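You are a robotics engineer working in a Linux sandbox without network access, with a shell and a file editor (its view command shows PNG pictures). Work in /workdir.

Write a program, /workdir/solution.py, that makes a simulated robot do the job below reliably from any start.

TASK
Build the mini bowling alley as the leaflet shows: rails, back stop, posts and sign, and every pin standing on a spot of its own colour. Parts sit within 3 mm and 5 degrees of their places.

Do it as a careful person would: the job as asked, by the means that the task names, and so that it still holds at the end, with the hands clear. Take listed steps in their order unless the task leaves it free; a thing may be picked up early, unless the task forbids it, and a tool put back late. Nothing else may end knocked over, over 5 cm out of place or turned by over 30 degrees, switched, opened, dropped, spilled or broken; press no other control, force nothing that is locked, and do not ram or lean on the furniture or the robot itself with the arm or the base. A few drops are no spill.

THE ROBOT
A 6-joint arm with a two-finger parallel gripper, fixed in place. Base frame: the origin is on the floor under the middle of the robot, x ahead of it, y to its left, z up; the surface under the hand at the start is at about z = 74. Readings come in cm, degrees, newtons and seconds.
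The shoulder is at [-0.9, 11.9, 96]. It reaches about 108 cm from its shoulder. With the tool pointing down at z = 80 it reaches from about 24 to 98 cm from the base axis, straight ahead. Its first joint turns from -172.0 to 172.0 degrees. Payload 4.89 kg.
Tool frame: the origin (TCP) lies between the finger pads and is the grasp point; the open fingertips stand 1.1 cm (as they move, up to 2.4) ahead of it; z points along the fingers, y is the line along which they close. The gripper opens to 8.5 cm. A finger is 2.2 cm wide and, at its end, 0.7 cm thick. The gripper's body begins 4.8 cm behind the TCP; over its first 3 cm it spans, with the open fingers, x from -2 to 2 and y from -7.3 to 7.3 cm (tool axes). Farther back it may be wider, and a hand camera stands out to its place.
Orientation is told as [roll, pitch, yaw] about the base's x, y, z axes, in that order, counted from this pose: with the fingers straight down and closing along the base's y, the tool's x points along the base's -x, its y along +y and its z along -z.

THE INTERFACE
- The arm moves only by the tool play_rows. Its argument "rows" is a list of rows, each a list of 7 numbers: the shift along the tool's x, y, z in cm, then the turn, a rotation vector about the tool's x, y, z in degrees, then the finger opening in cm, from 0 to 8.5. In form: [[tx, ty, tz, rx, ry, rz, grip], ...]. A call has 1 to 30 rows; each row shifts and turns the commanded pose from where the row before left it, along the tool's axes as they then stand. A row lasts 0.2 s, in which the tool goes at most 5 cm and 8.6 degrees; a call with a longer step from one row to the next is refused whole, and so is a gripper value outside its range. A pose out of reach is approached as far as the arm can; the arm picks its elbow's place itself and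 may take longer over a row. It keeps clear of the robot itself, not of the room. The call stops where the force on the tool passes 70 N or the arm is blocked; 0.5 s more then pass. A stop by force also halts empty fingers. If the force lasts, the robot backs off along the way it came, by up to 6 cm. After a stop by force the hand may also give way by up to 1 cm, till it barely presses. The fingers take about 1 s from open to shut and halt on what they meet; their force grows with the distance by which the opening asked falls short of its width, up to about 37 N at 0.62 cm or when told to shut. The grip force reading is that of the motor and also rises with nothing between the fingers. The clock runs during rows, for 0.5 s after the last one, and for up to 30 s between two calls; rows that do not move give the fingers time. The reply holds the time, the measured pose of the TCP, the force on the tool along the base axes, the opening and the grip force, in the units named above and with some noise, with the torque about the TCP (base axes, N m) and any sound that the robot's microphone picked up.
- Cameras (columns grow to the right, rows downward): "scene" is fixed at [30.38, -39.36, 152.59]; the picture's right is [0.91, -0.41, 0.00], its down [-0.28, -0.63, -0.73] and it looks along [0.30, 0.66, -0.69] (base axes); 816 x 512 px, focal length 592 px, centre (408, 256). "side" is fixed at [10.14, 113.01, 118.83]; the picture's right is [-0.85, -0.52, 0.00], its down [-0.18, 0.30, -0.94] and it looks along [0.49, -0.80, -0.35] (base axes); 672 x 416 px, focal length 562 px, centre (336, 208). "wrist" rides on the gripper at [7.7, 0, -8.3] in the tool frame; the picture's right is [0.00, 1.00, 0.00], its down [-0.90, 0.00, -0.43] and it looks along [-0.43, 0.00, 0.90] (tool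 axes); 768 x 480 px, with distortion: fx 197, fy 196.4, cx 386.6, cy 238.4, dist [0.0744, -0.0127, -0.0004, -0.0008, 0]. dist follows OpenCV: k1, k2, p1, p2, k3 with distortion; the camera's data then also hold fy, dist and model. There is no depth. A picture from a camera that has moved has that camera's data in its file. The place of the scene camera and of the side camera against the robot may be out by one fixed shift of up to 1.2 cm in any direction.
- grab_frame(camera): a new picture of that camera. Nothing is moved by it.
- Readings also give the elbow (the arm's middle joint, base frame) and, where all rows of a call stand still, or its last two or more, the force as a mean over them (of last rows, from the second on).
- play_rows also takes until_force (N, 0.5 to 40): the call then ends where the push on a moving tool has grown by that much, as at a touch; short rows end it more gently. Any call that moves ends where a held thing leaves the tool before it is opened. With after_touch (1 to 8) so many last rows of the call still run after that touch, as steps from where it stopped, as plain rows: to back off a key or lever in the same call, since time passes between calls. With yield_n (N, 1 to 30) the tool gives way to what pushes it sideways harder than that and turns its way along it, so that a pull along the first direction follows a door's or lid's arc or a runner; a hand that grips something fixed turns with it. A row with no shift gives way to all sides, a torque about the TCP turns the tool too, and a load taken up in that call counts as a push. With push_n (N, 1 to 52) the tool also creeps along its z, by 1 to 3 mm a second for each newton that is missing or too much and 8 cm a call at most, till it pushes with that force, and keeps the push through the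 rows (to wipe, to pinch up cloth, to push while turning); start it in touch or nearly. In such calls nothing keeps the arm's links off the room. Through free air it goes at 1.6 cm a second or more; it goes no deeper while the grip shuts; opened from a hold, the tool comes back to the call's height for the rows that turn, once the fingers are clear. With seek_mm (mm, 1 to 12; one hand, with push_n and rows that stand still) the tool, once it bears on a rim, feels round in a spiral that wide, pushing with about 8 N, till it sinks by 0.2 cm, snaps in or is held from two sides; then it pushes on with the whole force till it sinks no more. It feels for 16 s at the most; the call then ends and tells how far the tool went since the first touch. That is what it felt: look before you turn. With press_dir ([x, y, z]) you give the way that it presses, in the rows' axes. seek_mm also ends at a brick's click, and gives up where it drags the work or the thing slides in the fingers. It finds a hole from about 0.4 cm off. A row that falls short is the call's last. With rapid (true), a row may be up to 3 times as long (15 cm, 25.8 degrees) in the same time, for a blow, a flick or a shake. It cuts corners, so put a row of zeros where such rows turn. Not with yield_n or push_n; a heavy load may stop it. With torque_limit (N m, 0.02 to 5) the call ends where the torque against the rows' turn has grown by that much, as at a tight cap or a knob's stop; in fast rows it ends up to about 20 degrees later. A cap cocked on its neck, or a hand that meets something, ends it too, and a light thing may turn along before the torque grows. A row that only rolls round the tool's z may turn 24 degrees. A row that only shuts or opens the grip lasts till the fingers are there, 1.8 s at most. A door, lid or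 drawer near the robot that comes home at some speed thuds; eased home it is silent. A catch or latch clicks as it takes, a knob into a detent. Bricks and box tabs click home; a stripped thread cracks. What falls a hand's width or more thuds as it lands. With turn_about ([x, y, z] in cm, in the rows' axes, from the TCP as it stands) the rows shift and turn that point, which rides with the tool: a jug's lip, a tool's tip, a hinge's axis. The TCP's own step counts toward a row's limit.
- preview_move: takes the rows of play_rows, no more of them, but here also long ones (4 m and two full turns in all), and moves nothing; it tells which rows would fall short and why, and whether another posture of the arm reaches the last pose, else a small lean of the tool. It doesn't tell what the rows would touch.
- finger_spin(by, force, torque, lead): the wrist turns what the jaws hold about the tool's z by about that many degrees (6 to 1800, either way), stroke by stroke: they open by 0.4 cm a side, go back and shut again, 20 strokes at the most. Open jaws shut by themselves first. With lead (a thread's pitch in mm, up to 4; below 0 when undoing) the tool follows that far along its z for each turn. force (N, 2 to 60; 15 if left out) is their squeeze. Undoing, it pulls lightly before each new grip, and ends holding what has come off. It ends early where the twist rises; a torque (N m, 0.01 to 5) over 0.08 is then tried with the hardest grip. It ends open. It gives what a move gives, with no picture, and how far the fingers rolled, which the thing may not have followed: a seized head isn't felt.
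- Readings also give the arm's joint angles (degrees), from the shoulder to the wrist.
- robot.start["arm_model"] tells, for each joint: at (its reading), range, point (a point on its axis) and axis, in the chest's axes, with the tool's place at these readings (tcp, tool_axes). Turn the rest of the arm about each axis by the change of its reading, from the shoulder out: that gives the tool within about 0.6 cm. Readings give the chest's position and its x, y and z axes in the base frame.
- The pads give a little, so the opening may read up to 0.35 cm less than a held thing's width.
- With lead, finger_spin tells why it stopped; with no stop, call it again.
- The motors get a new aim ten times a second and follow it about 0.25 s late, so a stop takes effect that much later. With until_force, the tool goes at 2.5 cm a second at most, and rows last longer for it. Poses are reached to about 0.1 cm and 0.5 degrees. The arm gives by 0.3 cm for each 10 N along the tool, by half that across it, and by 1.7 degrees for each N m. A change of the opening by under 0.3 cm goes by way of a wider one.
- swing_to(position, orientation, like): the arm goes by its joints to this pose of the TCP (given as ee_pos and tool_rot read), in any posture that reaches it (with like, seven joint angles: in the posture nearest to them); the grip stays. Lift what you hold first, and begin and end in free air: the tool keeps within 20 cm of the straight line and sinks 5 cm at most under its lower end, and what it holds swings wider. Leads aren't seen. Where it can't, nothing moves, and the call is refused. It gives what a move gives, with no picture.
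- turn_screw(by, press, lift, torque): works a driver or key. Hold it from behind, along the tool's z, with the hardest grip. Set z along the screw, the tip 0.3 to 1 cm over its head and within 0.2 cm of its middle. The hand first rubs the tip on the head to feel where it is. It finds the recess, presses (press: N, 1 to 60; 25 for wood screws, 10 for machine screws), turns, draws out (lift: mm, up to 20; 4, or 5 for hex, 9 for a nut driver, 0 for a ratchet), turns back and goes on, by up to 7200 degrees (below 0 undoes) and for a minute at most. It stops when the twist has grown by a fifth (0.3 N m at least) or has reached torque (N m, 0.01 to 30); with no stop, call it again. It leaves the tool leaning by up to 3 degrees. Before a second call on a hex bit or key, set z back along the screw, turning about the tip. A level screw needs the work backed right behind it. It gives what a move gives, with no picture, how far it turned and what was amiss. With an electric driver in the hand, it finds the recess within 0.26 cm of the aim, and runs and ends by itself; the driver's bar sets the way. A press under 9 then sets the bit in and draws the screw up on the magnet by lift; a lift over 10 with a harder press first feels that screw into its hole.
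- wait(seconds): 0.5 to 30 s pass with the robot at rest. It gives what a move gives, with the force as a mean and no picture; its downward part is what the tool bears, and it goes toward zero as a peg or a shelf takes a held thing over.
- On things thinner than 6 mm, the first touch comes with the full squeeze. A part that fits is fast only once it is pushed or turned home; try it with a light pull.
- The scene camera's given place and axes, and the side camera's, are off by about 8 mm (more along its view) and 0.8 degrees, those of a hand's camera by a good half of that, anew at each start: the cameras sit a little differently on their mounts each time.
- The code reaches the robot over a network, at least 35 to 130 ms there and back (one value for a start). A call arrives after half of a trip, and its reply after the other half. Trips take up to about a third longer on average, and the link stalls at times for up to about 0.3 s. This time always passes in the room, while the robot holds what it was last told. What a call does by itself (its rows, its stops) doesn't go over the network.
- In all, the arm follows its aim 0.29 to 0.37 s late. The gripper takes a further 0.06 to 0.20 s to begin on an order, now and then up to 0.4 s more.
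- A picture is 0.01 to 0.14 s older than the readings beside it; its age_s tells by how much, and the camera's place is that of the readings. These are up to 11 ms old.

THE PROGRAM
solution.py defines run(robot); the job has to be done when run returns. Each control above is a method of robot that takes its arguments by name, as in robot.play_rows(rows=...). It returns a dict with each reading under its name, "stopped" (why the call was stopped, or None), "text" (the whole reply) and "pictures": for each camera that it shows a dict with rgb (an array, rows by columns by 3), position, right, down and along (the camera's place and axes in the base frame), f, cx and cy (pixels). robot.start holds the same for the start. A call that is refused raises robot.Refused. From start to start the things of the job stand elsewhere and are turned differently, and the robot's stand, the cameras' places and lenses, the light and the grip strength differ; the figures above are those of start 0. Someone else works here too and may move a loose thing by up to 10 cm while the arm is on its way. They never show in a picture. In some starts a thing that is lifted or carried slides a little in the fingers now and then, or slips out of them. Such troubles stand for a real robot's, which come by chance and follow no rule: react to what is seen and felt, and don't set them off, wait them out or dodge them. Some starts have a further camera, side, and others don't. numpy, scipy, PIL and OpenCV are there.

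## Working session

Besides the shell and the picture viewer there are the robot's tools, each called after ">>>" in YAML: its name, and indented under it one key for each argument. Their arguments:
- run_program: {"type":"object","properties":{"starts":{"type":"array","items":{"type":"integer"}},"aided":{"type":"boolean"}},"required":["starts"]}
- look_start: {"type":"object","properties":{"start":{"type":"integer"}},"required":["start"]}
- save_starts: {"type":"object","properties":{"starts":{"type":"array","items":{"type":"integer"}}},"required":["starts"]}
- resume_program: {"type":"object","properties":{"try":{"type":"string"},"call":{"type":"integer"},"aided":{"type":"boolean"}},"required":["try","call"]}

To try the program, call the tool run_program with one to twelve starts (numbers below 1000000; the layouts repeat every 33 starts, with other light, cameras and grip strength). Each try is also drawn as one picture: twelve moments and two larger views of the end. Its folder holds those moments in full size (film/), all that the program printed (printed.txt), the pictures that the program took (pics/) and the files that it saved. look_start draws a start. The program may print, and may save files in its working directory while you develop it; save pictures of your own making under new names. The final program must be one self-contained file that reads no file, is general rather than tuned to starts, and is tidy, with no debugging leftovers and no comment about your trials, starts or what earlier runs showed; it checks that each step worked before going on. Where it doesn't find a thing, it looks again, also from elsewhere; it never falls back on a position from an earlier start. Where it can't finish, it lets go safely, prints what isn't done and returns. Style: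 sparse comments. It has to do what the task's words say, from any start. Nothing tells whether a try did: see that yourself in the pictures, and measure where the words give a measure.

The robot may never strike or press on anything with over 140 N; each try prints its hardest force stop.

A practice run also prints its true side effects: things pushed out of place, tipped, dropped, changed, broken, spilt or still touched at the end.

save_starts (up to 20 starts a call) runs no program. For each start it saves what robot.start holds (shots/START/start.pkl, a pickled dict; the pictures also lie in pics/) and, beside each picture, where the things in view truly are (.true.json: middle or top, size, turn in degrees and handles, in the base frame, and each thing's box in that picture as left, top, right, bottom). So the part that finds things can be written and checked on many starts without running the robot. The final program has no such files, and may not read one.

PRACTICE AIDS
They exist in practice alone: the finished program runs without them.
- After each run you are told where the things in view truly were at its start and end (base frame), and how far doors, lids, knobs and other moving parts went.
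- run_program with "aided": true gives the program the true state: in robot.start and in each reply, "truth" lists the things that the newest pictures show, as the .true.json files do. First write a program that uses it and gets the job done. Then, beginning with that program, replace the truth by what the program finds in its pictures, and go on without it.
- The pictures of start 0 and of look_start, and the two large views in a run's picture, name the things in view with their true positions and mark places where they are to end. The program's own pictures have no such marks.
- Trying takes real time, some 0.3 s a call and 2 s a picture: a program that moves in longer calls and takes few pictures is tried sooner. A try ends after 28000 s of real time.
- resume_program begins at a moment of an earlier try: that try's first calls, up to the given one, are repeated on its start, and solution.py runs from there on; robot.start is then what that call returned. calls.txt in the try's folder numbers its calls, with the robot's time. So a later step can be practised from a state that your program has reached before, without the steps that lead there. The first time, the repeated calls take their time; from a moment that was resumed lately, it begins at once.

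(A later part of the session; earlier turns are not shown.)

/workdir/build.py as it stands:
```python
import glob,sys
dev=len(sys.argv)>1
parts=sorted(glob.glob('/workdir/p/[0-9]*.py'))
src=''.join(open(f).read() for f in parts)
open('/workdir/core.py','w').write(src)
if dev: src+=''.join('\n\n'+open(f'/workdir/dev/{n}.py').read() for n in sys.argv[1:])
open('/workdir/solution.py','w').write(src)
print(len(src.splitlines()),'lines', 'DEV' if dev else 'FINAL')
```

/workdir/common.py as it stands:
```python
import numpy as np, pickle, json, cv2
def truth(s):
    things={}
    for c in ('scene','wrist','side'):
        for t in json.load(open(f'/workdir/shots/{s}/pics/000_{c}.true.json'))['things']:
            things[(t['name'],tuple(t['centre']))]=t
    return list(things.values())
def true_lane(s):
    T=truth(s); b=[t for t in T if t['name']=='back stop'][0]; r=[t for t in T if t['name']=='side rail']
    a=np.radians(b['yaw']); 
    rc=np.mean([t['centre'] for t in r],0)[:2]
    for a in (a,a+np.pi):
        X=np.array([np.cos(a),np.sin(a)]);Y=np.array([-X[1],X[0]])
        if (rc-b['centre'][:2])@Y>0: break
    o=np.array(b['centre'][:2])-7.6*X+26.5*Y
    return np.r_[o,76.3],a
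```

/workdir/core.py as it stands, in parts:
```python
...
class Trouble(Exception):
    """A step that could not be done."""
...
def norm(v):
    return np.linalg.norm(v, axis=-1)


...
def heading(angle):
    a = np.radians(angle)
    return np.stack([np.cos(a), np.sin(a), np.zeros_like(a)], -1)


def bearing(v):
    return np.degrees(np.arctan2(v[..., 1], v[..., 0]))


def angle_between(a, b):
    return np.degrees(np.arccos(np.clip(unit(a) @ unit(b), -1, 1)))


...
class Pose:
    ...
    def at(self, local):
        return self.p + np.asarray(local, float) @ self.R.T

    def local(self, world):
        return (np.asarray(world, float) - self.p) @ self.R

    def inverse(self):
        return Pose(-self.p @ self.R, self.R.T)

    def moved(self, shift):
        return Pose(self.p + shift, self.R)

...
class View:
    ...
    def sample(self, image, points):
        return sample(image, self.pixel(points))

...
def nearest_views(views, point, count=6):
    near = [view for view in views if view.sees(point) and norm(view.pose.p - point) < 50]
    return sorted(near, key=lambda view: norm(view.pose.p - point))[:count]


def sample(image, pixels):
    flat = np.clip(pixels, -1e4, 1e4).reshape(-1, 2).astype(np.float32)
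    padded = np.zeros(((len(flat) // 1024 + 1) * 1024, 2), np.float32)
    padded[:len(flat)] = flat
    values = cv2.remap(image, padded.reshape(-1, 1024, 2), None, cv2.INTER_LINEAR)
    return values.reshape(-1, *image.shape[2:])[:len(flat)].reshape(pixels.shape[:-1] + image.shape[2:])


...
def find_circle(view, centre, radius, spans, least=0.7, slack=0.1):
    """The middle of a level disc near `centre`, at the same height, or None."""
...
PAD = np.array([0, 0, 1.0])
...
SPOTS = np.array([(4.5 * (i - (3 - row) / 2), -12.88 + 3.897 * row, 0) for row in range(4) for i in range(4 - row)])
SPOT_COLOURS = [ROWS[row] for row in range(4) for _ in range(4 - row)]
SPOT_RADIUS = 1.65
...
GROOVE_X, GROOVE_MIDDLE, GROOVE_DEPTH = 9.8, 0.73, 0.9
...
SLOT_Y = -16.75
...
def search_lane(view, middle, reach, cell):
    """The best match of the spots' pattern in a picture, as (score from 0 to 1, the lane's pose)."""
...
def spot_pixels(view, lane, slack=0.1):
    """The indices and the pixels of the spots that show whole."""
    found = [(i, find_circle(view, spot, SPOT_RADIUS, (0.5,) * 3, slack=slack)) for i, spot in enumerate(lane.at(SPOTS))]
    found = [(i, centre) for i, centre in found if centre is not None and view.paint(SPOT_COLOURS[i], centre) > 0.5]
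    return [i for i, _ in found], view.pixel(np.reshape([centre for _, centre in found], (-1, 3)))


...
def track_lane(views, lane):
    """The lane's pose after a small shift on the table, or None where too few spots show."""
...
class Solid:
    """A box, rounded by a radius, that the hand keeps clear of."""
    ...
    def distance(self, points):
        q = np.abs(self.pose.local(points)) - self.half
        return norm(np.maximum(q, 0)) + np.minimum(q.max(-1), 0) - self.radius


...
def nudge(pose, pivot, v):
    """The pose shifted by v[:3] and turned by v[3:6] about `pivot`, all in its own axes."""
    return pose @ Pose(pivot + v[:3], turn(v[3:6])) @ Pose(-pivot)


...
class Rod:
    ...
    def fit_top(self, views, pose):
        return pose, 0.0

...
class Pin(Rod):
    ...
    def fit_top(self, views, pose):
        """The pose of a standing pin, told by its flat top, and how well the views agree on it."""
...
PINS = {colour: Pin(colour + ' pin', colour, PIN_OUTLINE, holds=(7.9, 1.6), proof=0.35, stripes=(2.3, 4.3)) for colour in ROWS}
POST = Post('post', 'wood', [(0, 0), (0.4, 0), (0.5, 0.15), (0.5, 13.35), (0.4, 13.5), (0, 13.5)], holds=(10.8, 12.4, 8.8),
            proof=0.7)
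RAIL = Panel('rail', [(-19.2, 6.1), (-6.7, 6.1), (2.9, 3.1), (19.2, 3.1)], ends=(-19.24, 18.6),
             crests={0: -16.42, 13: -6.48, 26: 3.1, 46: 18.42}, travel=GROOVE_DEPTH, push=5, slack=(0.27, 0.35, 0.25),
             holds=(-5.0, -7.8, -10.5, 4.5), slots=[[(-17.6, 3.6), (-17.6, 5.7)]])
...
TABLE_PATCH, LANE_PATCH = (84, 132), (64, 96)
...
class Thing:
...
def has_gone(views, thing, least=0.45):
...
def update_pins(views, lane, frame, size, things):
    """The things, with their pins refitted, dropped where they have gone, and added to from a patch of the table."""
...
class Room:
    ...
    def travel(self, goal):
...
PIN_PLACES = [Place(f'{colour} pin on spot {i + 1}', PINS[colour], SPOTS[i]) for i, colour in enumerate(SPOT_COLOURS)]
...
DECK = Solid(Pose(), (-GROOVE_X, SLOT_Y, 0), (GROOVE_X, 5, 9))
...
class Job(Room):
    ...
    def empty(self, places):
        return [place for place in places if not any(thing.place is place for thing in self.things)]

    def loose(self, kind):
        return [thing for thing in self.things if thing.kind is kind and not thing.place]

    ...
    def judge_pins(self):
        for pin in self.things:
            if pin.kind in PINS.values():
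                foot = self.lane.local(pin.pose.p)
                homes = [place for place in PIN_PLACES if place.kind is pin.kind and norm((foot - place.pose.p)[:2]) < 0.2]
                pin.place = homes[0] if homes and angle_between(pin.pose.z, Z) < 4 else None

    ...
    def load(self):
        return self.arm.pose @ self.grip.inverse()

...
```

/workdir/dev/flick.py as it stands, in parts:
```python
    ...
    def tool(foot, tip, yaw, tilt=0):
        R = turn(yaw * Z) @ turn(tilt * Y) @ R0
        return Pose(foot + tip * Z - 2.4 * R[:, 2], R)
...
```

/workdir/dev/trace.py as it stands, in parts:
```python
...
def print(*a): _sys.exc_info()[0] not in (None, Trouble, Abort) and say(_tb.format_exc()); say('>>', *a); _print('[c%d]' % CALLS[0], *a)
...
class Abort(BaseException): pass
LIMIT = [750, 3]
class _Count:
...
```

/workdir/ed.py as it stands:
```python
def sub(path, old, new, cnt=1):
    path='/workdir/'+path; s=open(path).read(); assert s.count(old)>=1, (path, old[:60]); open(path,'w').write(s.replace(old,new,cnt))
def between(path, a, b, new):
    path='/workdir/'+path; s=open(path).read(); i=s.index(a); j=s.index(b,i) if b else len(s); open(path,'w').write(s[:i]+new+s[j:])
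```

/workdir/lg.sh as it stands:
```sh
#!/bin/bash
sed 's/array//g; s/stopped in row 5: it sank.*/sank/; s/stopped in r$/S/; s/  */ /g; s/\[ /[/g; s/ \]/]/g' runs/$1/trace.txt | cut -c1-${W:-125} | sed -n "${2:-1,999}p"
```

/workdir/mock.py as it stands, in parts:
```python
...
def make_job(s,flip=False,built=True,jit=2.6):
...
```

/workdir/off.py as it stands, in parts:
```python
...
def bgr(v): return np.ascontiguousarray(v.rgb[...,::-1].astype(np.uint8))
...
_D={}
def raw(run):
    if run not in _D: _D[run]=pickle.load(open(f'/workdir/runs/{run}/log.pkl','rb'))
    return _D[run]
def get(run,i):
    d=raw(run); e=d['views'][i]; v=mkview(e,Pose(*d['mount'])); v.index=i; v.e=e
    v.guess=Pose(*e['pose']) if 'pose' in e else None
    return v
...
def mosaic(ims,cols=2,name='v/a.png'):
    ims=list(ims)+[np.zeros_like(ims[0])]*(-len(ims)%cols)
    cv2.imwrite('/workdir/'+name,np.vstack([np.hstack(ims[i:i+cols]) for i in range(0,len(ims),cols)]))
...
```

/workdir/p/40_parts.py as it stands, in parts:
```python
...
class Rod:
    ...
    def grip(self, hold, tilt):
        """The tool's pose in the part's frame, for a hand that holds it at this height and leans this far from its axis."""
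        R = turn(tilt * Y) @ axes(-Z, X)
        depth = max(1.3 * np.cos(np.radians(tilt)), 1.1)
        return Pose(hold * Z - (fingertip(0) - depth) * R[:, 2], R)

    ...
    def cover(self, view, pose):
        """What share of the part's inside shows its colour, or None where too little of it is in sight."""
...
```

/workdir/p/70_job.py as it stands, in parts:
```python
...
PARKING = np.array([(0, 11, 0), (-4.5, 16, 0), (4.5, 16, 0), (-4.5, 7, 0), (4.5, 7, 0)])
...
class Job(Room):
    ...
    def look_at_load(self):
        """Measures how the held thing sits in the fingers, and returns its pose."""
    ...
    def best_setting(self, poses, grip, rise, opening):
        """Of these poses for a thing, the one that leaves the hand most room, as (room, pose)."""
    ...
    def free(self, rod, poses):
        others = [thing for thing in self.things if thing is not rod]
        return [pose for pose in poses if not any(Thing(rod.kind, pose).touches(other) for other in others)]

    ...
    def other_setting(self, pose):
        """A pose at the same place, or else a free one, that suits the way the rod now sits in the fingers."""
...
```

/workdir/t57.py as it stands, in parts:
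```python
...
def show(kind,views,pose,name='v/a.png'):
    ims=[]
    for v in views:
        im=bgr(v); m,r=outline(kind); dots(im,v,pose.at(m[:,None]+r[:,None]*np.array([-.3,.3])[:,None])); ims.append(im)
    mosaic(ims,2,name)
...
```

```bash
cd /workdir && python - <<'E'
from ed import sub as S, between as B
B('p/50_find.py','def update_pins','    for colour, kind in PINS.items():\n        lacking','''def update_pins(views, lane, frame, size, things):
    """The things, with their pins refitted, dropped where they have gone, and added to from a patch of the table."""
    sure, doubtful = [], []
    for thing in things:
        # Among the spots, only a steep view gets past the sign, the back stop and the other pins.
        steepest = 48 if on_deck(lane, thing) else 90
        telling = [view for view in views if angle_between(view.pose.p - thing.middle, Z) < steepest]
        if thing.kind in PINS.values() and len(nearest_views(telling, thing.middle)) > 1:
            pose, support = fit_at_rest(telling, thing)
            if support < 0.4:
                doubtful += [] if has_gone(telling, thing) else [thing]
                continue
            if norm(thing.middle - frame.p) < size[0] / 3 or norm(pose.p - thing.pose.p) > 0.5:
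                thing.pose = pose
        sure.append(thing)
''')
S('p/50_find.py','''def fit_at_rest(''','''def on_deck(lane, thing):
    return DECK.distance(lane.local(thing.middle)) < 0


def fit_at_rest(''')
S('p/50_find.py','''    rivals = []
    for _, guess in sorted''','''    guesses += [(1.0, Pose(spot)) for spot in lane.at(SPOTS[np.array(SPOT_COLOURS) == kind.colour])
                if kind.fit_top(nearest_views(views, spot), Pose(spot))[1]]
    rivals = []
    for _, guess in sorted''')
S('p/70_job.py','''DECK = Solid(Pose(), (-GROOVE_X, SLOT_Y, 0), (GROOVE_X, 5, 9))
''','')
S('p/50_find.py','''FACE_PROOF = 0.62
''','''DECK = Solid(Pose(), (-GROOVE_X, SLOT_Y, 0), (GROOVE_X, 5, 9))
FACE_PROOF = 0.62
''')
S('p/70_job.py','''        on_deck = [rod for kind in PINS.values() for rod in self.loose(kind) if not rod.upright and DECK.distance(self.lane.local(rod.middle)) < 0]
        wanted, picks = on_deck if on_deck and wanted[0].kind is not POST else wanted, {}
''','''        strays = [rod for kind in PINS.values() for rod in self.loose(kind) if not rod.upright and on_deck(self.lane, rod)]
        wanted, picks = strays if strays and wanted[0].kind is not POST else wanted, {}
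''')
S('p/70_job.py','''        speckle = self.empty(RAIL''','''        self.judge_pins()
        speckle = self.empty(RAIL''')
B('p/30_lane.py','def track_lane','        if len({i','''def track_lane(views, lane, covered):
    """The lane's pose after a small shift on the table, or None where too few of the spots that are not covered show."""
    for _ in range(2):
        seen = [(view, *spot_pixels(view, lane, 0.1, covered)) for view in views]
''')
S('p/30_lane.py','''def spot_pixels(view, lane, slack=0.1):
    """The indices and the pixels of the spots that show whole."""
    found = [(i, find_circle(view, spot, SPOT_RADIUS, (0.5,) * 3, slack=slack)) for i, spot in enumerate(lane.at(SPOTS))]
''','''def spot_pixels(view, lane, slack, covered=()):
    """The indices and the pixels of the spots that show whole."""
    found = [(i, find_circle(view, spot, SPOT_RADIUS, (0.5,) * 3, slack=slack))
             for i, spot in enumerate(lane.at(SPOTS)) if i not in covered]
''')
B('p/60_room.py','        lane, hub = track_lane','        if lane and','''        hub = self.lane.at(SPOTS.mean(0))
        covered = [i for i, spot in enumerate(self.lane.at(SPOTS)) if any(norm(thing.pose.p - spot) < 2 for thing in self.things)]
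        views = sorted((view for view in views if norm(view.pose.p - hub) < 42), key=lambda view: norm(view.pose.p - hub))
        lane = track_lane(views, self.lane, covered)
        for view in views[:2]:
            if not lane and len(covered) < 5:
                score, guess = search_lane(view, hub, 22, 0.3)
                lane = score > 0.3 and track_lane(views, guess, covered)
''')
E
python build.py log trace >/dev/null; grep -n "spot_pixels\|track_lane" p/*.py dev/*.py | cut -c1-140
cat > t92.py <<'E'
from mock import *
import core
run='037_start73'
def job():
    j=make_job(7); j.things=[t for t in j.things if t.place]; return j
V,lane,m=load(run,idx=range(374,402))
j=job(); j.lane=lane
for p in PIN_PLACES[:7]:
    if p is not PIN_PLACES[4]: t=Thing(p.kind,lane@p.pose); t.place=p; j.things.append(t)
print([lane.local(v.pose.p).round(0).tolist() for v in V[:4]])
sh=lambda T:' '.join('%s%s%s'%(t.kind.name[0],'' if t.upright else 'L',lane.local(t.pose.p)[:2].round(1).tolist()) for t in T if t.kind in PINS.values())
print(sh(update_pins(V[:4],lane,Pose(np.r_[V[0].tool.p[:2],78]),(50,50),list(j.things))))
t0=time.time();print(sh(update_pins(V[4:],lane,lane,TABLE_PATCH,[])),time.time()-t0)
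print(sorted((t['name'][0],lane.local(t['centre'])[:2].round(1).tolist()) for t in {(t['name'],tuple(t['centre'])):t for v in V[4:] for t in v.truth if 'pin' in t['name']}.values()))
E
python t92.py
```

```text
p/30_lane.py:39:def spot_pixels(view, lane, slack, covered=()):
p/30_lane.py:51:        seen = [spot_pixels(view, guess, slack) for view, guess in zip(views, lanes)]
p/30_lane.py:68:def track_lane(views, lane, covered):
p/30_lane.py:71:        seen = [(view, *spot_pixels(view, lane, 0.1, covered)) for view in views]
p/60_room.py:127:        lane = track_lane(views, self.lane, covered)
p/60_room.py:131:                lane = score > 0.3 and track_lane(views, guess, covered)
[[12.0, -41.0, 26.0], [2.0, -31.0, 26.0], [-8.0, -41.0, 26.0], [2.0, -51.0, 26.0]]
b[-6.8, -12.9] b[-2.2, -12.9] b[2.3, -12.9] b[6.8, -12.9] g[-0.0, -9.0] g[4.5, -9.0]
b[6.8, -12.9] b[-2.2, -12.9] b[-6.7, -12.7] b[2.4, -12.8] g[0.1, -9.0] g[-4.5, -8.9] gL[32.1, 31.1] y[-1.6, 39.5] y[17.0, 38.1] r[-4.3, 34.0] 10.911200761795044
[('b', [-6.7, -12.8]), ('b', [-2.2, -13.0]), ('b', [2.4, -12.9]), ('b', [6.8, -12.9]), ('g', [-4.4, -9.0]), ('g', [0.1, -9.1]), ('g', [36.5, 30.4]), ('r', [-4.2, 33.9]), ('y', [-1.6, 39.5]), ('y', [17.0, 38.1])]
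```

```bash
cd /workdir && sed -i 's/^LIMIT = \[750, 3\]/LIMIT = [1300, 10]/' dev/trace.py && python build.py log trace
```

```text
2267 lines DEV
```

>>> run_program:
  starts: [133,143,159]
  aided: true

```text
start 133: the program ran to its end; ended at 867 s after 542 calls; force stops 0; side effects: none; picture: runs/039_start133/film.png
truly, at the start (base frame, cm): side rail middle [71.8, 21.0, 78.2], turned -90.0 degrees; side rail middle [76.0, 21.0, 78.2], turned -90.0 degrees; back stop middle [65.0, -5.5, 79.3], turned 0.0 degrees; dowel post middle [60.0, -17.5, 81.6], turned -90.0 degrees; dowel post middle [66.0, -17.5, 81.6], turned -90.0 degrees; strike sign middle [53.3, -21.0, 77.6], turned -179.0 degrees; red bottle pin middle [54.7, 53.7, 79.1], turned -149.0 degrees; yellow bottle pin middle [75.5, 63.7, 79.1], turned 73.0 degrees; yellow bottle pin middle [55.8, 60.5, 79.1], turned -90.0 degrees; green bottle pin middle [64.4, 55.9, 79.1], turned -140.0 degrees; green bottle pin middle [49.0, 60.2, 79.1], turned 29.0 degrees; green bottle pin middle [68.8, 49.8, 79.1], turned -164.0 degrees; blue bottle pin middle [45.8, 71.2, 78.2], turned 170.0 degrees; blue bottle pin middle [66.8, 67.9, 78.2], turned -153.0 degrees; blue bottle pin middle [54.7, 46.6, 79.1], turned -35.0 degrees; blue bottle pin middle [48.1, 51.0, 79.1], turned 119.0 degrees
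truly, at the end (base frame, cm): side rail middle [47.3, 21.7, 78.4], turned -90.0 degrees; side rail middle [66.9, 21.8, 78.4], turned -90.0 degrees; back stop middle [57.2, 4.1, 80.4], turned 0.0 degrees; dowel post middle [64.2, 0.9, 83.0], turned -90.0 degrees; dowel post middle [50.2, 0.9, 83.0], turned -90.0 degrees; strike sign middle [57.1, 0.9, 88.5], turned -180.0 degrees; red bottle pin middle [57.0, 19.5, 80.5], turned -134.0 degrees; yellow bottle pin middle [59.3, 15.7, 80.5], turned 45.0 degrees; yellow bottle pin middle [54.9, 15.9, 80.5], turned -136.0 degrees; green bottle pin middle [52.6, 11.9, 80.5], turned -95.0 degrees; green bottle pin middle [61.6, 11.9, 80.5], turned 29.0 degrees; green bottle pin middle [57.1, 11.9, 80.5], turned -164.0 degrees; blue bottle pin middle [50.4, 8.0, 80.5], turned -174.0 degrees; blue bottle pin middle [54.9, 8.0, 80.5], turned 72.0 degrees; blue bottle pin middle [63.7, 8.0, 80.5], turned -111.0 degrees; blue bottle pin middle [59.3, 8.1, 80.5], turned 179.0 degrees
[c307] pin: a move was stopped: stopped in row 11: the held thing left the tool; the commanded pose is now the measured one
[c499] pin: things are not as last seen
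[c540] The bowling alley is built.
[c540] errors r0.08 r0.14 b0.11 p0.08 p0.09 s0.02 b0.05 b0.05 b0.08 b0.16 g0.02 g0.03 g0.04 y0.10 y0.14 r0.24

start 143: the program ran to its end; ended at 1454 s after 712 calls; force stops 0; side effects: none; picture: runs/039_start143/film.png
truly, at the start (base frame, cm): side rail middle [55.0, -60.7, 78.2], turned -135.0 degrees; side rail middle [58.0, -63.6, 78.2], turned -135.0 degrees; back stop middle [31.5, -74.6, 79.3], turned -45.0 degrees; dowel post middle [19.4, -79.5, 81.6], turned -135.0 degrees; dowel post middle [23.7, -83.8, 81.6], turned -135.0 degrees; strike sign middle [14.2, -71.5, 77.6], turned 5.0 degrees; red bottle pin middle [62.6, -4.2, 78.2], turned 57.0 degrees; yellow bottle pin middle [89.7, -56.0, 78.2], turned 111.0 degrees; yellow bottle pin middle [64.9, -25.0, 79.1], turned 36.0 degrees; green bottle pin middle [78.4, -16.1, 78.2], turned 74.0 degrees; green bottle pin middle [77.7, -39.8, 79.1], turned 132.0 degrees; green bottle pin middle [84.6, -32.3, 79.1], turned -34.0 degrees; blue bottle pin middle [68.4, -15.8, 79.1], turned -148.0 degrees; blue bottle pin middle [74.9, -23.0, 79.1], turned -78.0 degrees; blue bottle pin middle [62.4, -17.5, 79.1], turned -130.0 degrees; blue bottle pin middle [86.9, -26.5, 78.2], turned 85.0 degrees
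truly, at the end (base frame, cm): side rail middle [38.6, -43.3, 78.4], turned -135.0 degrees; side rail middle [52.5, -57.1, 78.4], turned -135.0 degrees; back stop middle [33.1, -62.7, 80.4], turned -45.0 degrees; dowel post middle [35.9, -69.7, 83.0], turned -135.0 degrees; dowel post middle [25.9, -59.9, 83.0], turned 91.0 degrees; strike sign middle [30.8, -64.8, 88.5], turned -45.0 degrees; red bottle pin middle [62.6, -4.2, 78.2], turned 57.0 degrees; yellow bottle pin middle [89.4, -54.5, 75.5], turned 44.0 degrees; yellow bottle pin middle [53.0, -36.1, 80.5], turned 55.0 degrees; green bottle pin middle [53.0, -48.8, 80.5], turned 74.0 degrees; green bottle pin middle [52.7, -42.8, 80.5], turned -3.0 degrees; green bottle pin middle [37.2, -58.4, 77.8], turned -42.0 degrees; blue bottle pin middle [59.4, -42.4, 80.5], turned 2.0 degrees; blue bottle pin middle [38.1, -65.2, 77.8], turned 45.0 degrees; blue bottle pin middle [31.1, -55.0, 80.5], turned -115.0 degrees; blue bottle pin middle [46.6, -42.5, 80.5], turned -70.0 degrees
[c81] rail: it slipped out
[c396] pin: something is in its way
[c491] pin: things are not as last seen
[c531] pin: things are not as last seen
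[c554] pin: no room for the hand
[c564] pin: no room for the hand
[c574] pin: no room for the hand
[c584] pin: no room for the hand
[c594] pin: no room for the hand
[c652] pin: no room for the hand
[c710] pin: no room for the hand
[c710] ABORT troubles
[c710] errors r0.19/4 r0.20/4 b0.25/2 p0.05 p0.02 s0.11 b0.03 b4.48 b4.80/90 b3.84/90 g5.64/90 g3.41/90 g5.64/90 y21.13 y22.05 r50.73

start 159: the program ran to its end; ended at 745 s after 431 calls; force stops 0; side effects: none; picture: runs/039_start159/film.png
truly, at the start (base frame, cm): side rail middle [71.8, 21.0, 78.2], turned -90.0 degrees; side rail middle [76.0, 21.0, 78.2], turned -90.0 degrees; back stop middle [65.0, -5.5, 79.3], turned 0.0 degrees; dowel post middle [60.0, -17.5, 81.6], turned -90.0 degrees; dowel post middle [66.0, -17.5, 81.6], turned -90.0 degrees; strike sign middle [66.5, -11.5, 77.6], turned 0.0 degrees; red bottle pin middle [55.6, 58.4, 79.1], turned 76.0 degrees; yellow bottle pin middle [70.4, 68.5, 78.2], turned 33.0 degrees; yellow bottle pin middle [43.8, 70.5, 75.5], turned 0.0 degrees; green bottle pin middle [63.4, 56.5, 79.1], turned -145.0 degrees; green bottle pin middle [53.8, 48.8, 79.1], turned -3.0 degrees; green bottle pin middle [46.6, 48.0, 79.1], turned 108.0 degrees; blue bottle pin middle [49.4, 55.5, 79.1], turned 80.0 degrees; blue bottle pin middle [56.1, 69.7, 75.5], turned 176.0 degrees; blue bottle pin middle [68.5, 48.0, 79.1], turned 66.0 degrees; blue bottle pin middle [81.4, 59.8, 78.3], turned -131.0 degrees
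truly, at the end (base frame, cm): side rail middle [47.5, 21.8, 78.4], turned -90.0 degrees; side rail middle [67.1, 21.9, 78.4], turned -90.0 degrees; back stop middle [57.4, 4.3, 80.4], turned 0.0 degrees; dowel post middle [64.3, 1.0, 83.0], turned -90.0 degrees; dowel post middle [50.3, 0.9, 83.0], turned -90.0 degrees; strike sign middle [57.4, 0.9, 88.5], turned 0.0 degrees; red bottle pin middle [57.3, 19.7, 80.5], turned 90.0 degrees; yellow bottle pin middle [55.1, 15.8, 80.5], turned -56.0 degrees; yellow bottle pin middle [59.5, 15.7, 80.5], turned -158.0 degrees; green bottle pin middle [52.9, 12.0, 80.5], turned -102.0 degrees; green bottle pin middle [61.8, 11.9, 80.5], turned -3.0 degrees; green bottle pin middle [57.3, 11.9, 80.5], turned 109.0 degrees; blue bottle pin middle [55.1, 8.1, 80.5], turned 80.0 degrees; blue bottle pin middle [64.1, 8.0, 80.5], turned -43.0 degrees; blue bottle pin middle [50.6, 8.0, 80.5], turned -53.0 degrees; blue bottle pin middle [59.6, 8.1, 80.5], turned 169.0 degrees
[c429] The bowling alley is built.
[c429] errors r0.16 r0.20 b0.13 p0.08 p0.08 s0.09 b0.08 b0.07 b0.07 b0.11 g0.11 g0.09 g0.10 y0.09 y0.19 r0.08
```

```bash
cd /workdir; W=250 ./lg.sh 039_start143 | sed -n '/c3[5-9][0-9]/,/c554/p' | cut -d' ' -f2- | head -70
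```

```text
c352 p123] lower short -0.09 F [-0.5 -0.92 0.2] S
c357 p125] take green pin [-0.56 48.14 -2.32] tilt 0/0 s 0.0 open 3.6 e[0.04 0.08 0.05] t0.0/0
c365 p126] lower short -0.03 F [-1.27 -0.56 -0.7] S
c367 p126] lower short -0.05 F [-0.07 -0.21 -0.7] S
c369 p126] lower short -0.04 F [-0.64 -0.63 0.8] S
c374 p128] take yellow pin [-3.8 32.32 -1.42] tilt 0/0 s 0.0 open 3.6 e[0.02 0.17 0.05] t0.0/0
c382 p129] lower short -0.06 F [1.13 -0.85 -0.3] S
c387 p131] take yellow pin [35.29 27.78 -2.26] tilt 30/30 s 0.6 open 3.6 e[-0.27 0.04 0.11] t0.1/0
c396 p132] lower short 2.30 F [1.2 0.63 0.5] S
c396 p132] >> pin: something is in its way
c396 p132] let_go
c401 p132] lower short 5.16 F [0.57 -0.14 0.9] S
c413 p136] pins b*(0.03,0.01) b*(-0.00,-0.00) b*(0.04,-0.08) b*(-0.04,-0.04) g*(-0.02,0.00) g*(-0.08,-0.06) g*(-0.03,-0.02) y*(-0.02,-0.03) r(-20.20,45.38) yL(38.50,28.49)
c461 p160] stock bl* bl* bl gr gr* re ra* ra* ba* si* po* po* bl* grL ye yeL
c464 p161] take green pin [-4.7 -9.64 0.] tilt 0/0 s 0.0 open 3.6 e[0.01 -0.01 0.07] t0.0/0
c473 p162] lower short 0.01 F [-0.42 0. 0.3] S
c478 p164] take yellow pin [-3.04 -6.44 0.] tilt 0/0 s 0.0 open 3.6 e[0.03 0.01 0.07] t0.0/0
c486 p165] lower short -0.02 F [-0.07 1.34 0.5] S
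c491 p167] >> pin: things are not as last seen
c491 p167] let_go
c501 p171] pins b*(0.04,-0.05) b(-2.37,-13.07) b(7.07,-12.55) g(0.04,11.06) g*(-0.06,-0.11) r(-20.20,45.38) gL(-0.22,-6.73) y(-4.53,16.04) yL(38.50,28.49) b*(-0.00,-0.00)
c503 p172] take blue pin [-2.31 -13.1 0.] tilt 0/0 s -0.0 open 2.4 e[0.07 -0. 0.07] t0.1/0
c511 p173] lower short 0.03 F [0.14 0.57 0.7] S
c516 p175] take blue pin [7.09 -12.54 0.] tilt 0/0 s 0.0 open 3.6 e[-0. 0.02 0.07] t0.0/0
c524 p176] lower short 0.00 F [-0.07 -0.35 -0.8] S
c526 p176] lower short 0.02 F [-0.21 -0.07 0.5] S
c531 p178] >> pin: things are not as last seen
c531 p178] let_go
c541 p182] pins b*(0.05,-0.05) b(4.48,15.94) b(-4.49,6.92) g(0.04,11.06) g*(-0.07,-0.11) r(-20.20,45.38) gL(-0.23,-6.74) y(-4.53,16.04) yL(38.50,28.49) bL(1.14,-15.23)
c543 p183] take green pin [4.46 -9.03 0.] tilt 0/0 s 0.0 open 3.6 e[-0.03 0.06 0.07] t0.0/0
c551 p184] lower short 0.00 F [-0.43 -0.85 -0.1] S
c554 p185] >> pin: no room for the hand
```

```bash
cd /workdir && W=250 ./lg.sh 039_start133 | grep -v "lower short"| sed -n '/c2[89][0-9]/,$p' | cut -d' ' -f2- | head -50
```

```text
c288 p94] take green pin [-7.93 39.29 -1.4] tilt 0/0 s 0.0 open 3.6 e[0.07 -0.02 0.05] t0.0/0
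c301 p97] take yellow pin [-1.18 39.55 -1.4] tilt 0/0 s 0.0 open 3.6 e[0.02 -0.04 0.05] t0.0/0
c307 p98] >> pin: a move was stopped: stopped in row 11: the held thing left the tool; the commanded pose is now the measured one
c307 p98] let_go
c317 p102] pins b*(0.02,-0.05) b*(-0.14,0.01) b*(-0.08,0.06) b*(0.04,0.14) g*(0.02,-0.11) g*(-0.01,-0.07) g*(0.07,-0.11) y(18.55,42.82) r(-2.29,32.83) y(-1.60,39.66)
c365 p126] stock bl* bl* bl* bl gr* gr* gr* ye re ra* ra* ba* si* po* po* ye
c367 p127] take yellow pin [-1.37 39.96 -1.08] tilt 0/1 s 0.0 open 3.6 e[-0.06 0.26 0.37] t1.3/0
c386 p133] pins b*(-0.01,0.05) b*(-0.15,0.04) b*(-0.08,0.13) b(-2.20,-12.68) g*(-0.00,-0.02) g*(-0.03,0.02) g*(0.03,-0.05) y(18.55,42.82) r(-2.29,32.83) y*(0.13,-0.13)
c388 p134] take yellow pin [18.59 42.78 -1.51] tilt 15/15 s -0.3 open 3.6 e[0.06 0. -0.06] t0.4/0
c401 p137] take red pin [-2.24 32.89 -1.4] tilt 0/0 s 0.0 open 3.6 e[0.08 0.1 0.05] t0.0/0
c420 p143] pins b*(0.02,0.03) b*(-0.16,0.04) b*(-0.12,0.16) b(-2.20,-12.65) g*(-0.02,-0.02) g*(-0.04,0.06) g*(0.03,-0.02) y*(-0.01,-0.09) r(-0.02,-1.40) y(-2.08,-5.23)
c422 p144] take yellow pin [-2.24 -4.88 0.06] tilt 0/0 s 0.0 open 2.4 e[-0.13 0.29 0.11] t0.5/0
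c441 p150] pins b*(-0.01,0.01) b*(-0.14,0.04) b*(-0.11,0.12) b(-2.22,-12.68) g*(-0.02,-0.00) g*(-0.04,0.06) g*(0.02,0.01) y*(-0.02,-0.07) r*(-0.05,-0.18) y(-2.15,-5.45)
c443 p151] take yellow pin [-2.21 -4.93 0.07] tilt 0/0 s 0.0 open 2.4 e[-0.02 0.55 0.11] t0.5/0
c462 p157] pins b*(0.01,-0.02) b*(-0.14,0.01) b*(-0.10,0.12) b*(0.05,0.15) g*(-0.02,-0.06) g*(-0.04,0.01) g*(0.03,-0.02) y*(-0.00,-0.09) r*(-0.03,-0.19) y(-2.74,-5.39)
c464 p158] take yellow pin [-2.71 -5.46 0.] tilt 0/0 s 0.0 open 3.6 e[-0.02 -0.05 0.05] t0.0/0
c479 p162] panel back stop True [0.11 -16.9 0.03] yaw -0.0 e[0.02 -0.09 0.03] t0.0/0 dyaw 0.1
c483 p164] panel sign True [0.01 -19.98 9.56] yaw 0.5 e[0.03 0.03 0.11] t0.1/0 dyaw 0.6
c491 p168] pins b*(-0.01,0.04) b*(-0.15,0.02) b*(-0.11,0.12) b(-2.21,-12.68) g*(-0.01,-0.04) g*(-0.04,0.04) g*(0.02,-0.06) y*(-0.02,-0.12) r(-0.03,-1.39) y*(0.06,0.09)
c499 p172] >> pin: things are not as last seen
c499 p172] let_go
c509 p176] pins b*(0.06,0.10) b*(-0.16,0.05) b*(-0.10,0.11) b(-2.19,-12.68) g*(-0.02,-0.02) g*(-0.03,0.03) g*(0.02,-0.02) y*(-0.00,-0.10) r*(-0.02,-0.19) y*(0.09,0.10)
c511 p177] take blue pin [-2.19 -12.68 0.] tilt 0/0 s 0.0 open 2.4 e[0.01 0.02 0.05] t0.0/0
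c526 p181] panel back stop True [0.1 -16.88 -0.02] yaw 0.0 e[0.01 -0.07 -0.02] t0.0/0 dyaw 0.1
c530 p183] panel sign True [0.02 -19.97 9.49] yaw 0.7 e[0.05 0.04 0.04] t0.1/0 dyaw 0.8
c538 p187] pins b*(0.04,0.04) b*(-0.13,0.02) b*(-0.07,0.10) b*(0.08,0.03) g*(0.02,-0.06) g*(-0.01,0.03) g*(0.04,-0.06) y*(-0.00,-0.11) r*(-0.01,-0.20) y*(0.09,0.09)
c538 p187] let_go
c540 p187] >> The bowling alley is built.
c540 p187] >> errors r0.08 r0.14 b0.11 p0.08 p0.09 s0.02 b0.05 b0.05 b0.08 b0.16 g0.02 g0.03 g0.04 y0.10 y0.14 r0.24
c540 p187] end
```

View /workdir/runs/039_start143/film.png

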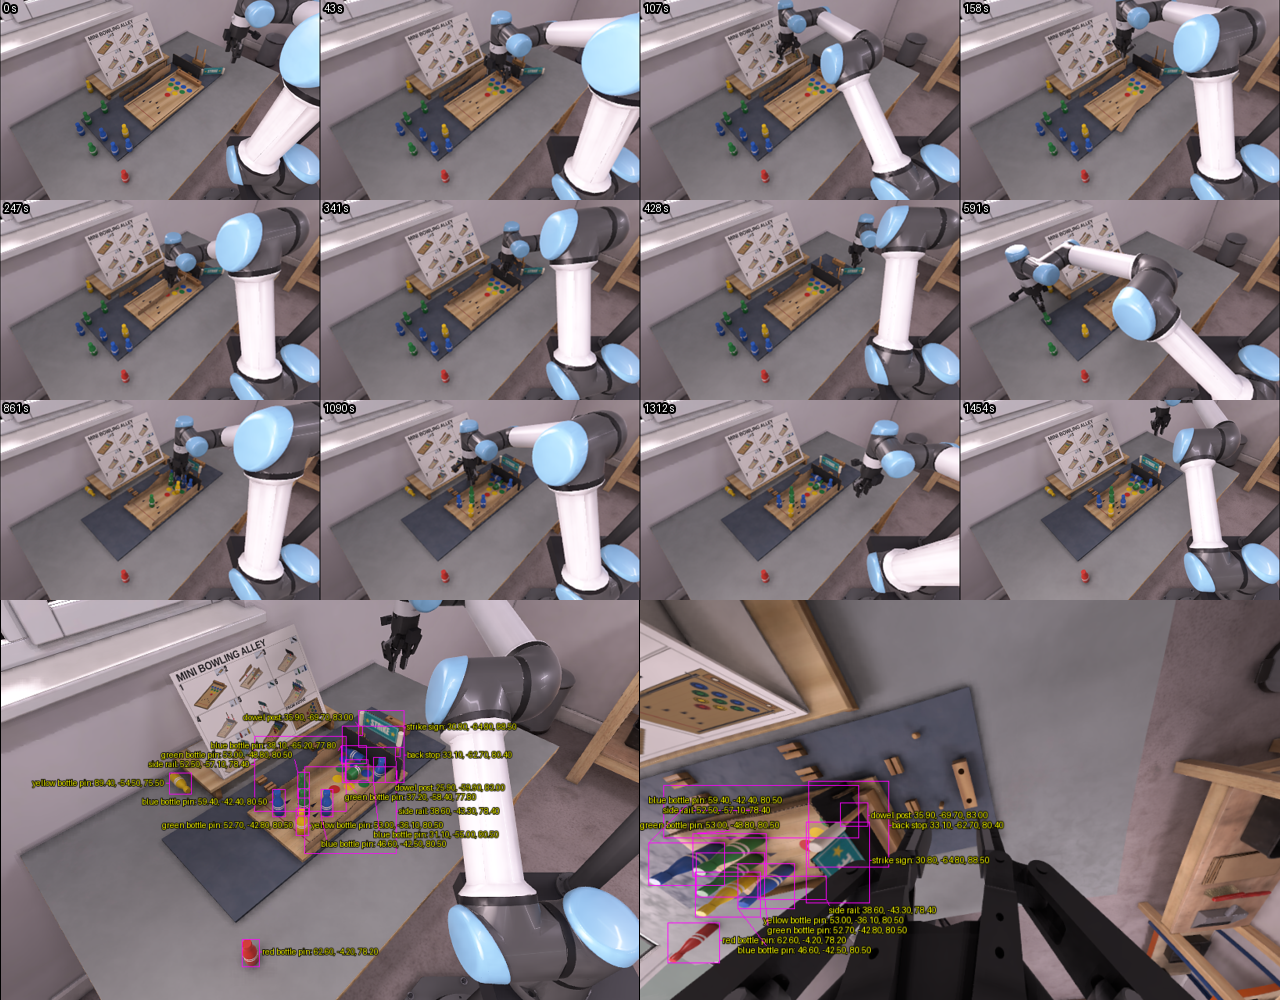

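```bash
cd /workdir && sed -n '385,403p' runs/039_start143/calls.txt | tr '\n' ';'; cat > t93.py <<'E'
from off import *
run='039_start143'
vs=[get(run,i) for i in (129,130,131,132)]
lane=Pose(*raw(run)['lane'])
for v in vs: print(v.tag,lane.local(v.tool.p),v.tool.z@lane.R,v.tool.x@lane.R,v.opening,[ (t['name'][0],lane.local(t['centre']).round(1).tolist(),t['tilt']) for t in v.truth if 'yellow' in t['name']])
mosaic([bgr(v) for v in vs])
E
python t93.py; ls runs/039_start143/film
```

```text
385 666.7 s grab_frame;386 674.3 s play_rows;387 674.4 s grab_frame;388 675.6 s play_rows;389 678.7 s play_rows;390 680.2 s play_rows;391 680.2 s grab_frame;392 682.2 s play_rows;393 689.3 s play_rows;394 692.0 s play_rows;395 693.1 s play_rows;396 694.2 s play_rows;397 695.3 s play_rows;398 696.8 s play_rows;399 704.4 s play_rows;400 707.3 s play_rows;401 708.9 s play_rows;402 710.2 s play_rows;403 711.7 s play_rows;set_pin [-2.23 -5.22 13.97] [ 0.  0. -1.] [0.26 0.97 0.  ] 3.46 [('y', [35.7, 27.5, 1.9], 0), ('y', [-2.3, -5.2, 4.2], 0)]
take_rod [32.12 28.43 11.79] [ 0.48 -0.13 -0.87] [-0.83  0.23 -0.5 ] 3.56 [('y', [35.7, 27.5, 1.9], 0), ('y', [-2.3, -5.2, 4.2], 0)]
take [34.84 27.73  6.86] [ 0.48 -0.13 -0.87] [-0.83  0.23 -0.5 ] 1.78 [('y', [35.7, 27.5, 2.0], 0), ('y', [-2.3, -5.2, 4.2], 0)]
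look_at_pins [31.65 26.59 16.23] [ 0.33  0.09 -0.94] [0.24 0.96 0.17] 3.48 [('y', [34.4, 28.4, -0.8], 90), ('y', [-3.1, -6.5, 4.2], 0)]
00_0s.png
01_43s.png
02_107s.png
03_158s.png
04_247s.png
05_341s.png
06_428s.png
07_591s.png
08_861s.png
09_1090s.png
10_1312s.png
11_1454s.png
```

View /workdir/v/a.png

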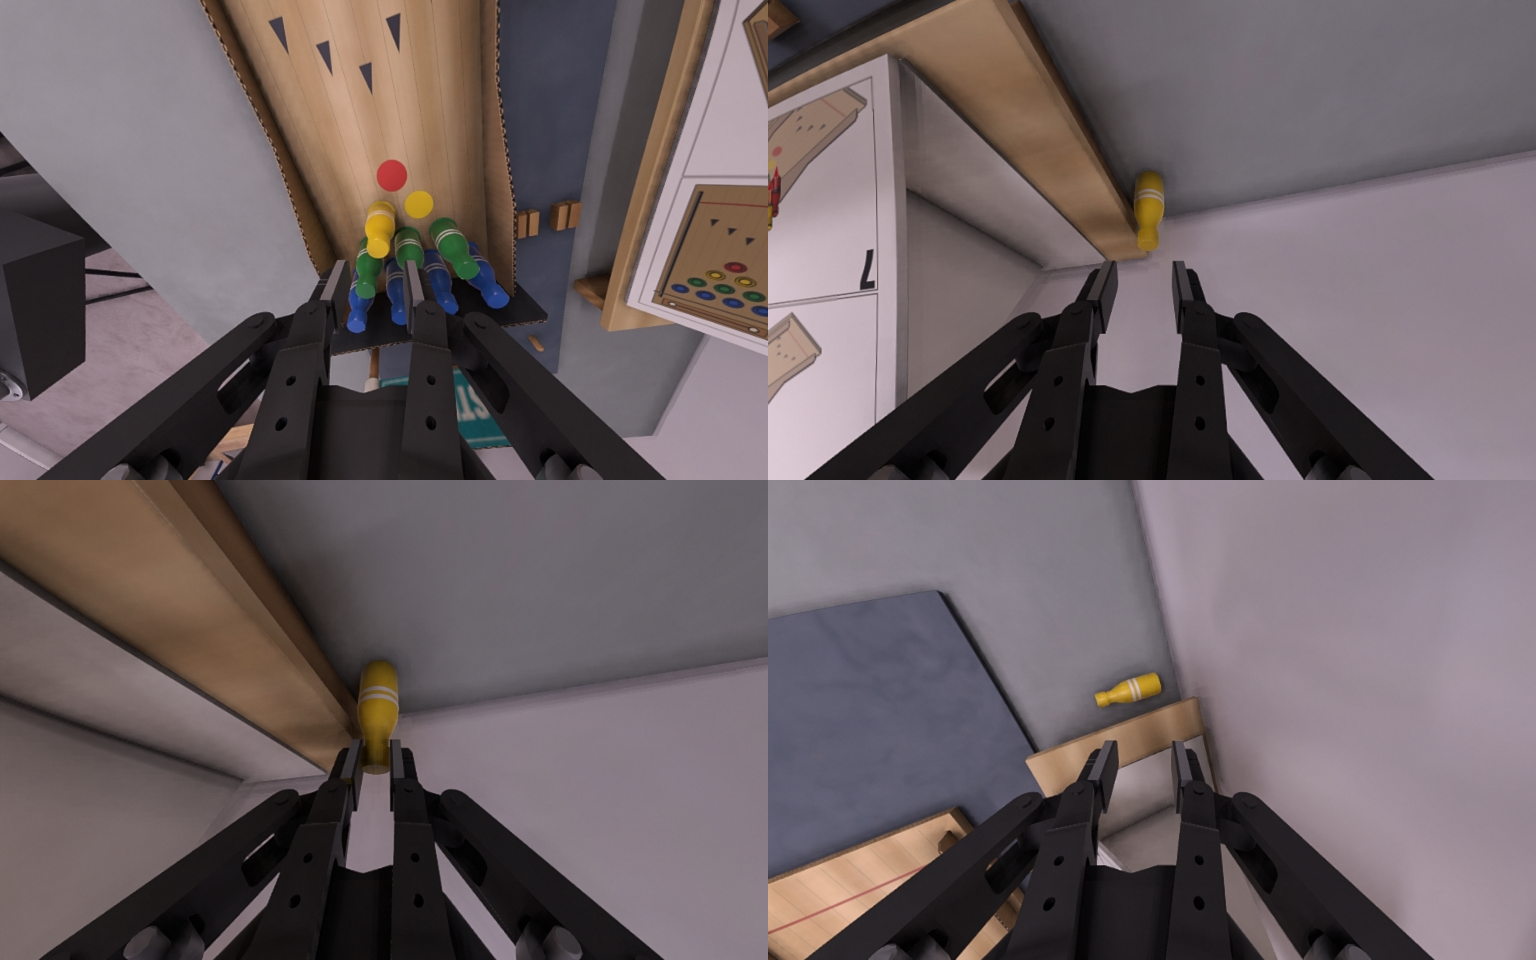

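```bash
cd /workdir && cat > t94.py <<'E'
from off import *
import collections
out=collections.defaultdict(list)
for run in ['039_start133','039_start143','039_start159','037_start71','037_start73','037_start82','036_start40']:
    d=raw(run)
    for i,e in enumerate(d['views']):
        if e['tag']=='take_rod' and 'pin' in e.get('kind','') and d['views'][i+1]['tag']=='take':
            k=PINS[e['kind'].split()[0]]; pose=Pose(*e['pose']); v=get(run,i+1)
            if pose.z[2]<0.9: continue
            pivot=pose.local(v.tool.at(PAD)); 
            pitches=np.arange(-100,100,0.5); sc=[]
            for pitch in pitches:
                guess=nudge(pose,pivot,np.r_[0,0,0,pitch*Y])
                around=heading(bearing(guess.local(v.pose.p))+np.arange(-40,41,10))
                colours=v.sample(v.rgb,guess.at(k.radius*around+k.RINGS[:,None,None]*Z))
                white=np.log(colours.min(-1)+8).mean(1); sc.append(white[1::2].min()-white[::2].mean()-np.ptp(white[::2])/3)
            sc=np.array(sc); near=np.abs(pitches)<7
            out[round(angle_between(v.tool.z,-Z)/15)*15].append('%s%.2f/%.2f@%d'%(k.name[0],sc[near].max(),sc[~near].max(),pitches[np.argmax(sc)]))
    _=__import__('off')._D.pop(run)
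for t,l in sorted(out.items()): print(t,' '.join(l))
E
python t94.py
```

```text
Traceback (most recent call last):
  File "/workdir/t94.py", line 7, in <module>
    if e['tag']=='take_rod' and 'pin' in e.get('kind','') and d['views'][i+1]['tag']=='take':
                                                              ~~~~~~~~~~^^^^^
IndexError: list index out of range
```

```bash
cd /workdir && sed -i "s/for i,e in enumerate(d\['views'\]):/for i,e in enumerate(d['views'][:-1]):/" t94.py && python t94.py
```

```text
0 b0.22/0.02@0 b0.24/0.00@1 b0.21/0.01@2 g0.22/0.00@1 g0.25/0.00@0 g0.19/0.00@0 y0.15/0.00@0 y0.13/0.00@1 r0.22/0.01@2 y0.09/0.01@5 y0.02/0.07@7 y0.16/0.05@0 b0.15/-0.00@0 b0.68/0.02@1 b0.67/0.02@1 b0.63/0.00@1 b0.64/0.00@1 g0.52/0.03@1 g0.50/0.00@1 g0.53/0.00@2 y0.31/0.02@2 g0.46/0.00@1 y0.24/0.01@0 b0.53/0.08@0 b0.28/0.00@-1 g0.45/0.06@1 b0.54/0.01@0 b0.53/0.01@0 b0.42/0.06@0 b0.40/0.12@1 g0.56/0.08@0 g0.51/0.01@2 g0.35/0.00@2 r0.53/0.01@0 b0.52/0.01@1 b0.51/0.01@1 b0.32/0.00@1 b0.59/0.02@0 b0.59/0.00@0 b0.25/0.01@0 g0.47/-0.00@1 g0.56/0.02@1 g0.42/0.01@0 y0.31/0.01@0 y0.28/0.00@0 b0.48/0.00@-1 b0.46/-0.00@0 b0.33/0.09@0 b0.58/0.03@0 g0.53/0.00@1 b0.54/0.02@1 g0.44/0.00@0 g0.44/0.01@1 g0.50/0.01@1 b0.43/0.06@1 g0.38/0.01@0 b0.16/0.00@0 b0.47/0.18@0 b0.74/0.01@1 b0.74/0.01@0 b0.79/0.01@0 b0.72/0.02@2 b0.41/0.11@1 g0.39/0.01@1 b0.61/0.07@1 g0.64/-0.00@0 g0.71/0.02@1 y0.34/0.01@0 y0.27/0.00@0 r0.54/0.00@0 b0.58/0.01@1 b0.64/0.02@1 b0.38/-0.00@1 g0.41/0.00@0 b0.64/0.00@0 b0.52/0.14@1 g0.60/0.00@0 g0.36/-0.00@1 b0.36/0.02@0 g0.35/0.00@0 g0.23/0.00@0 y0.22/-0.00@0 y0.28/0.02@0 r0.58/0.00@0
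15 b0.67/0.00@-1 y0.01/0.01@0 b0.68/-0.00@1 y0.70/0.01@0 g1.05/0.00@2 y0.07/0.01@0
30 y1.11/0.00@4 b1.28/0.01@2
45 g-0.01/0.01@64 g-0.01/0.00@48
```

```bash
cd /workdir && python - <<'E'
from ed import sub as S, between as B
S('p/40_parts.py','''        return nudge(pose, pivot, np.r_[0, 0, 0, pitches[np.argmax(scores)] * Y]) if scores.max() > 0.2 else None
''','''        pose = nudge(pose, pivot, np.r_[0, 0, 0, pitches[np.argmax(scores)] * Y])
        return pose if scores.max() > 0.2 and self.cover(view, pose) != 0 and (self.cover(view, pose) or 1) > 0.6 else None
''')
S('p/40_parts.py','''        return pose if scores.max() > 0.2 and self.cover(view, pose) != 0 and (self.cover(view, pose) or 1) > 0.6 else None
''','''        cover = self.cover(view, pose)
        return pose if scores.max() > 0.2 and (cover is None or cover > 0.6) else None
''')
S('p/70_job.py','''        if not rod.upright:
            self.travel((pose @ grip).moved(10 * Z))
            self.look_at_load()
            if angle_between(grip.z, self.grip.z) > 5:
                pose = self.other_setting(pose)
        target = self.lane.inverse() @ pose
        goal = pose @ self.grip
''','''        target = self.lane.inverse() @ pose
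        self.travel((pose @ grip).moved(10 * Z))
        self.look_at_load()
        if angle_between(grip.z, self.grip.z) > 5:
            target = self.other_setting(target)
        pose = self.lane @ target
        goal = pose @ self.grip
''')
S('p/70_job.py','"""Stands or lays the held rod on the lane."""','"""Stands or lays the held rod down, after a look at how it sits in the fingers."""')
S('p/70_job.py','rod.pose, rod.rechecked = self.lane @ target, False','rod.pose, rod.rechecked = pose, False')
B('p/70_job.py','    def other_setting','    def set_pin','''    def other_setting(self, target):
        """A pose in the lane's frame at the same place, or else a free one, that suits the way the rod now sits in the fingers."""
        for poses in itertools.chain(map(self.standing, [target.p] * (target.z[2] > 0.9) + PARKING), map(self.lying, PARKING)):
            poses = [pose for pose in self.free(self.held, poses) if (pose @ self.grip).z[2] < -0.4]
            room, pose = self.best_setting(poses, self.grip, 4, self.gauge + 1.7) if poses else (0, None)
            if room > 0.2:
                return self.lane.inverse() @ pose
        raise Trouble('it has turned in the fingers')

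''')
E
grep -n "PARKING\|def lying" -A0 p/70_job.py
```

```text
18:PARKING = np.array([(0, 11, 0), (-4.5, 16, 0), (4.5, 16, 0), (-4.5, 7, 0), (4.5, 7, 0)])
--
496:    def lying(self, kind):
--
499:        for at, yaw in itertools.product(PARKING[:3], (90, 135, 45)):
--
525:            for at in PARKING:
--
593:        for poses in itertools.chain(map(self.standing, [target.p] * (target.z[2] > 0.9) + PARKING), map(self.lying, PARKING)):
```

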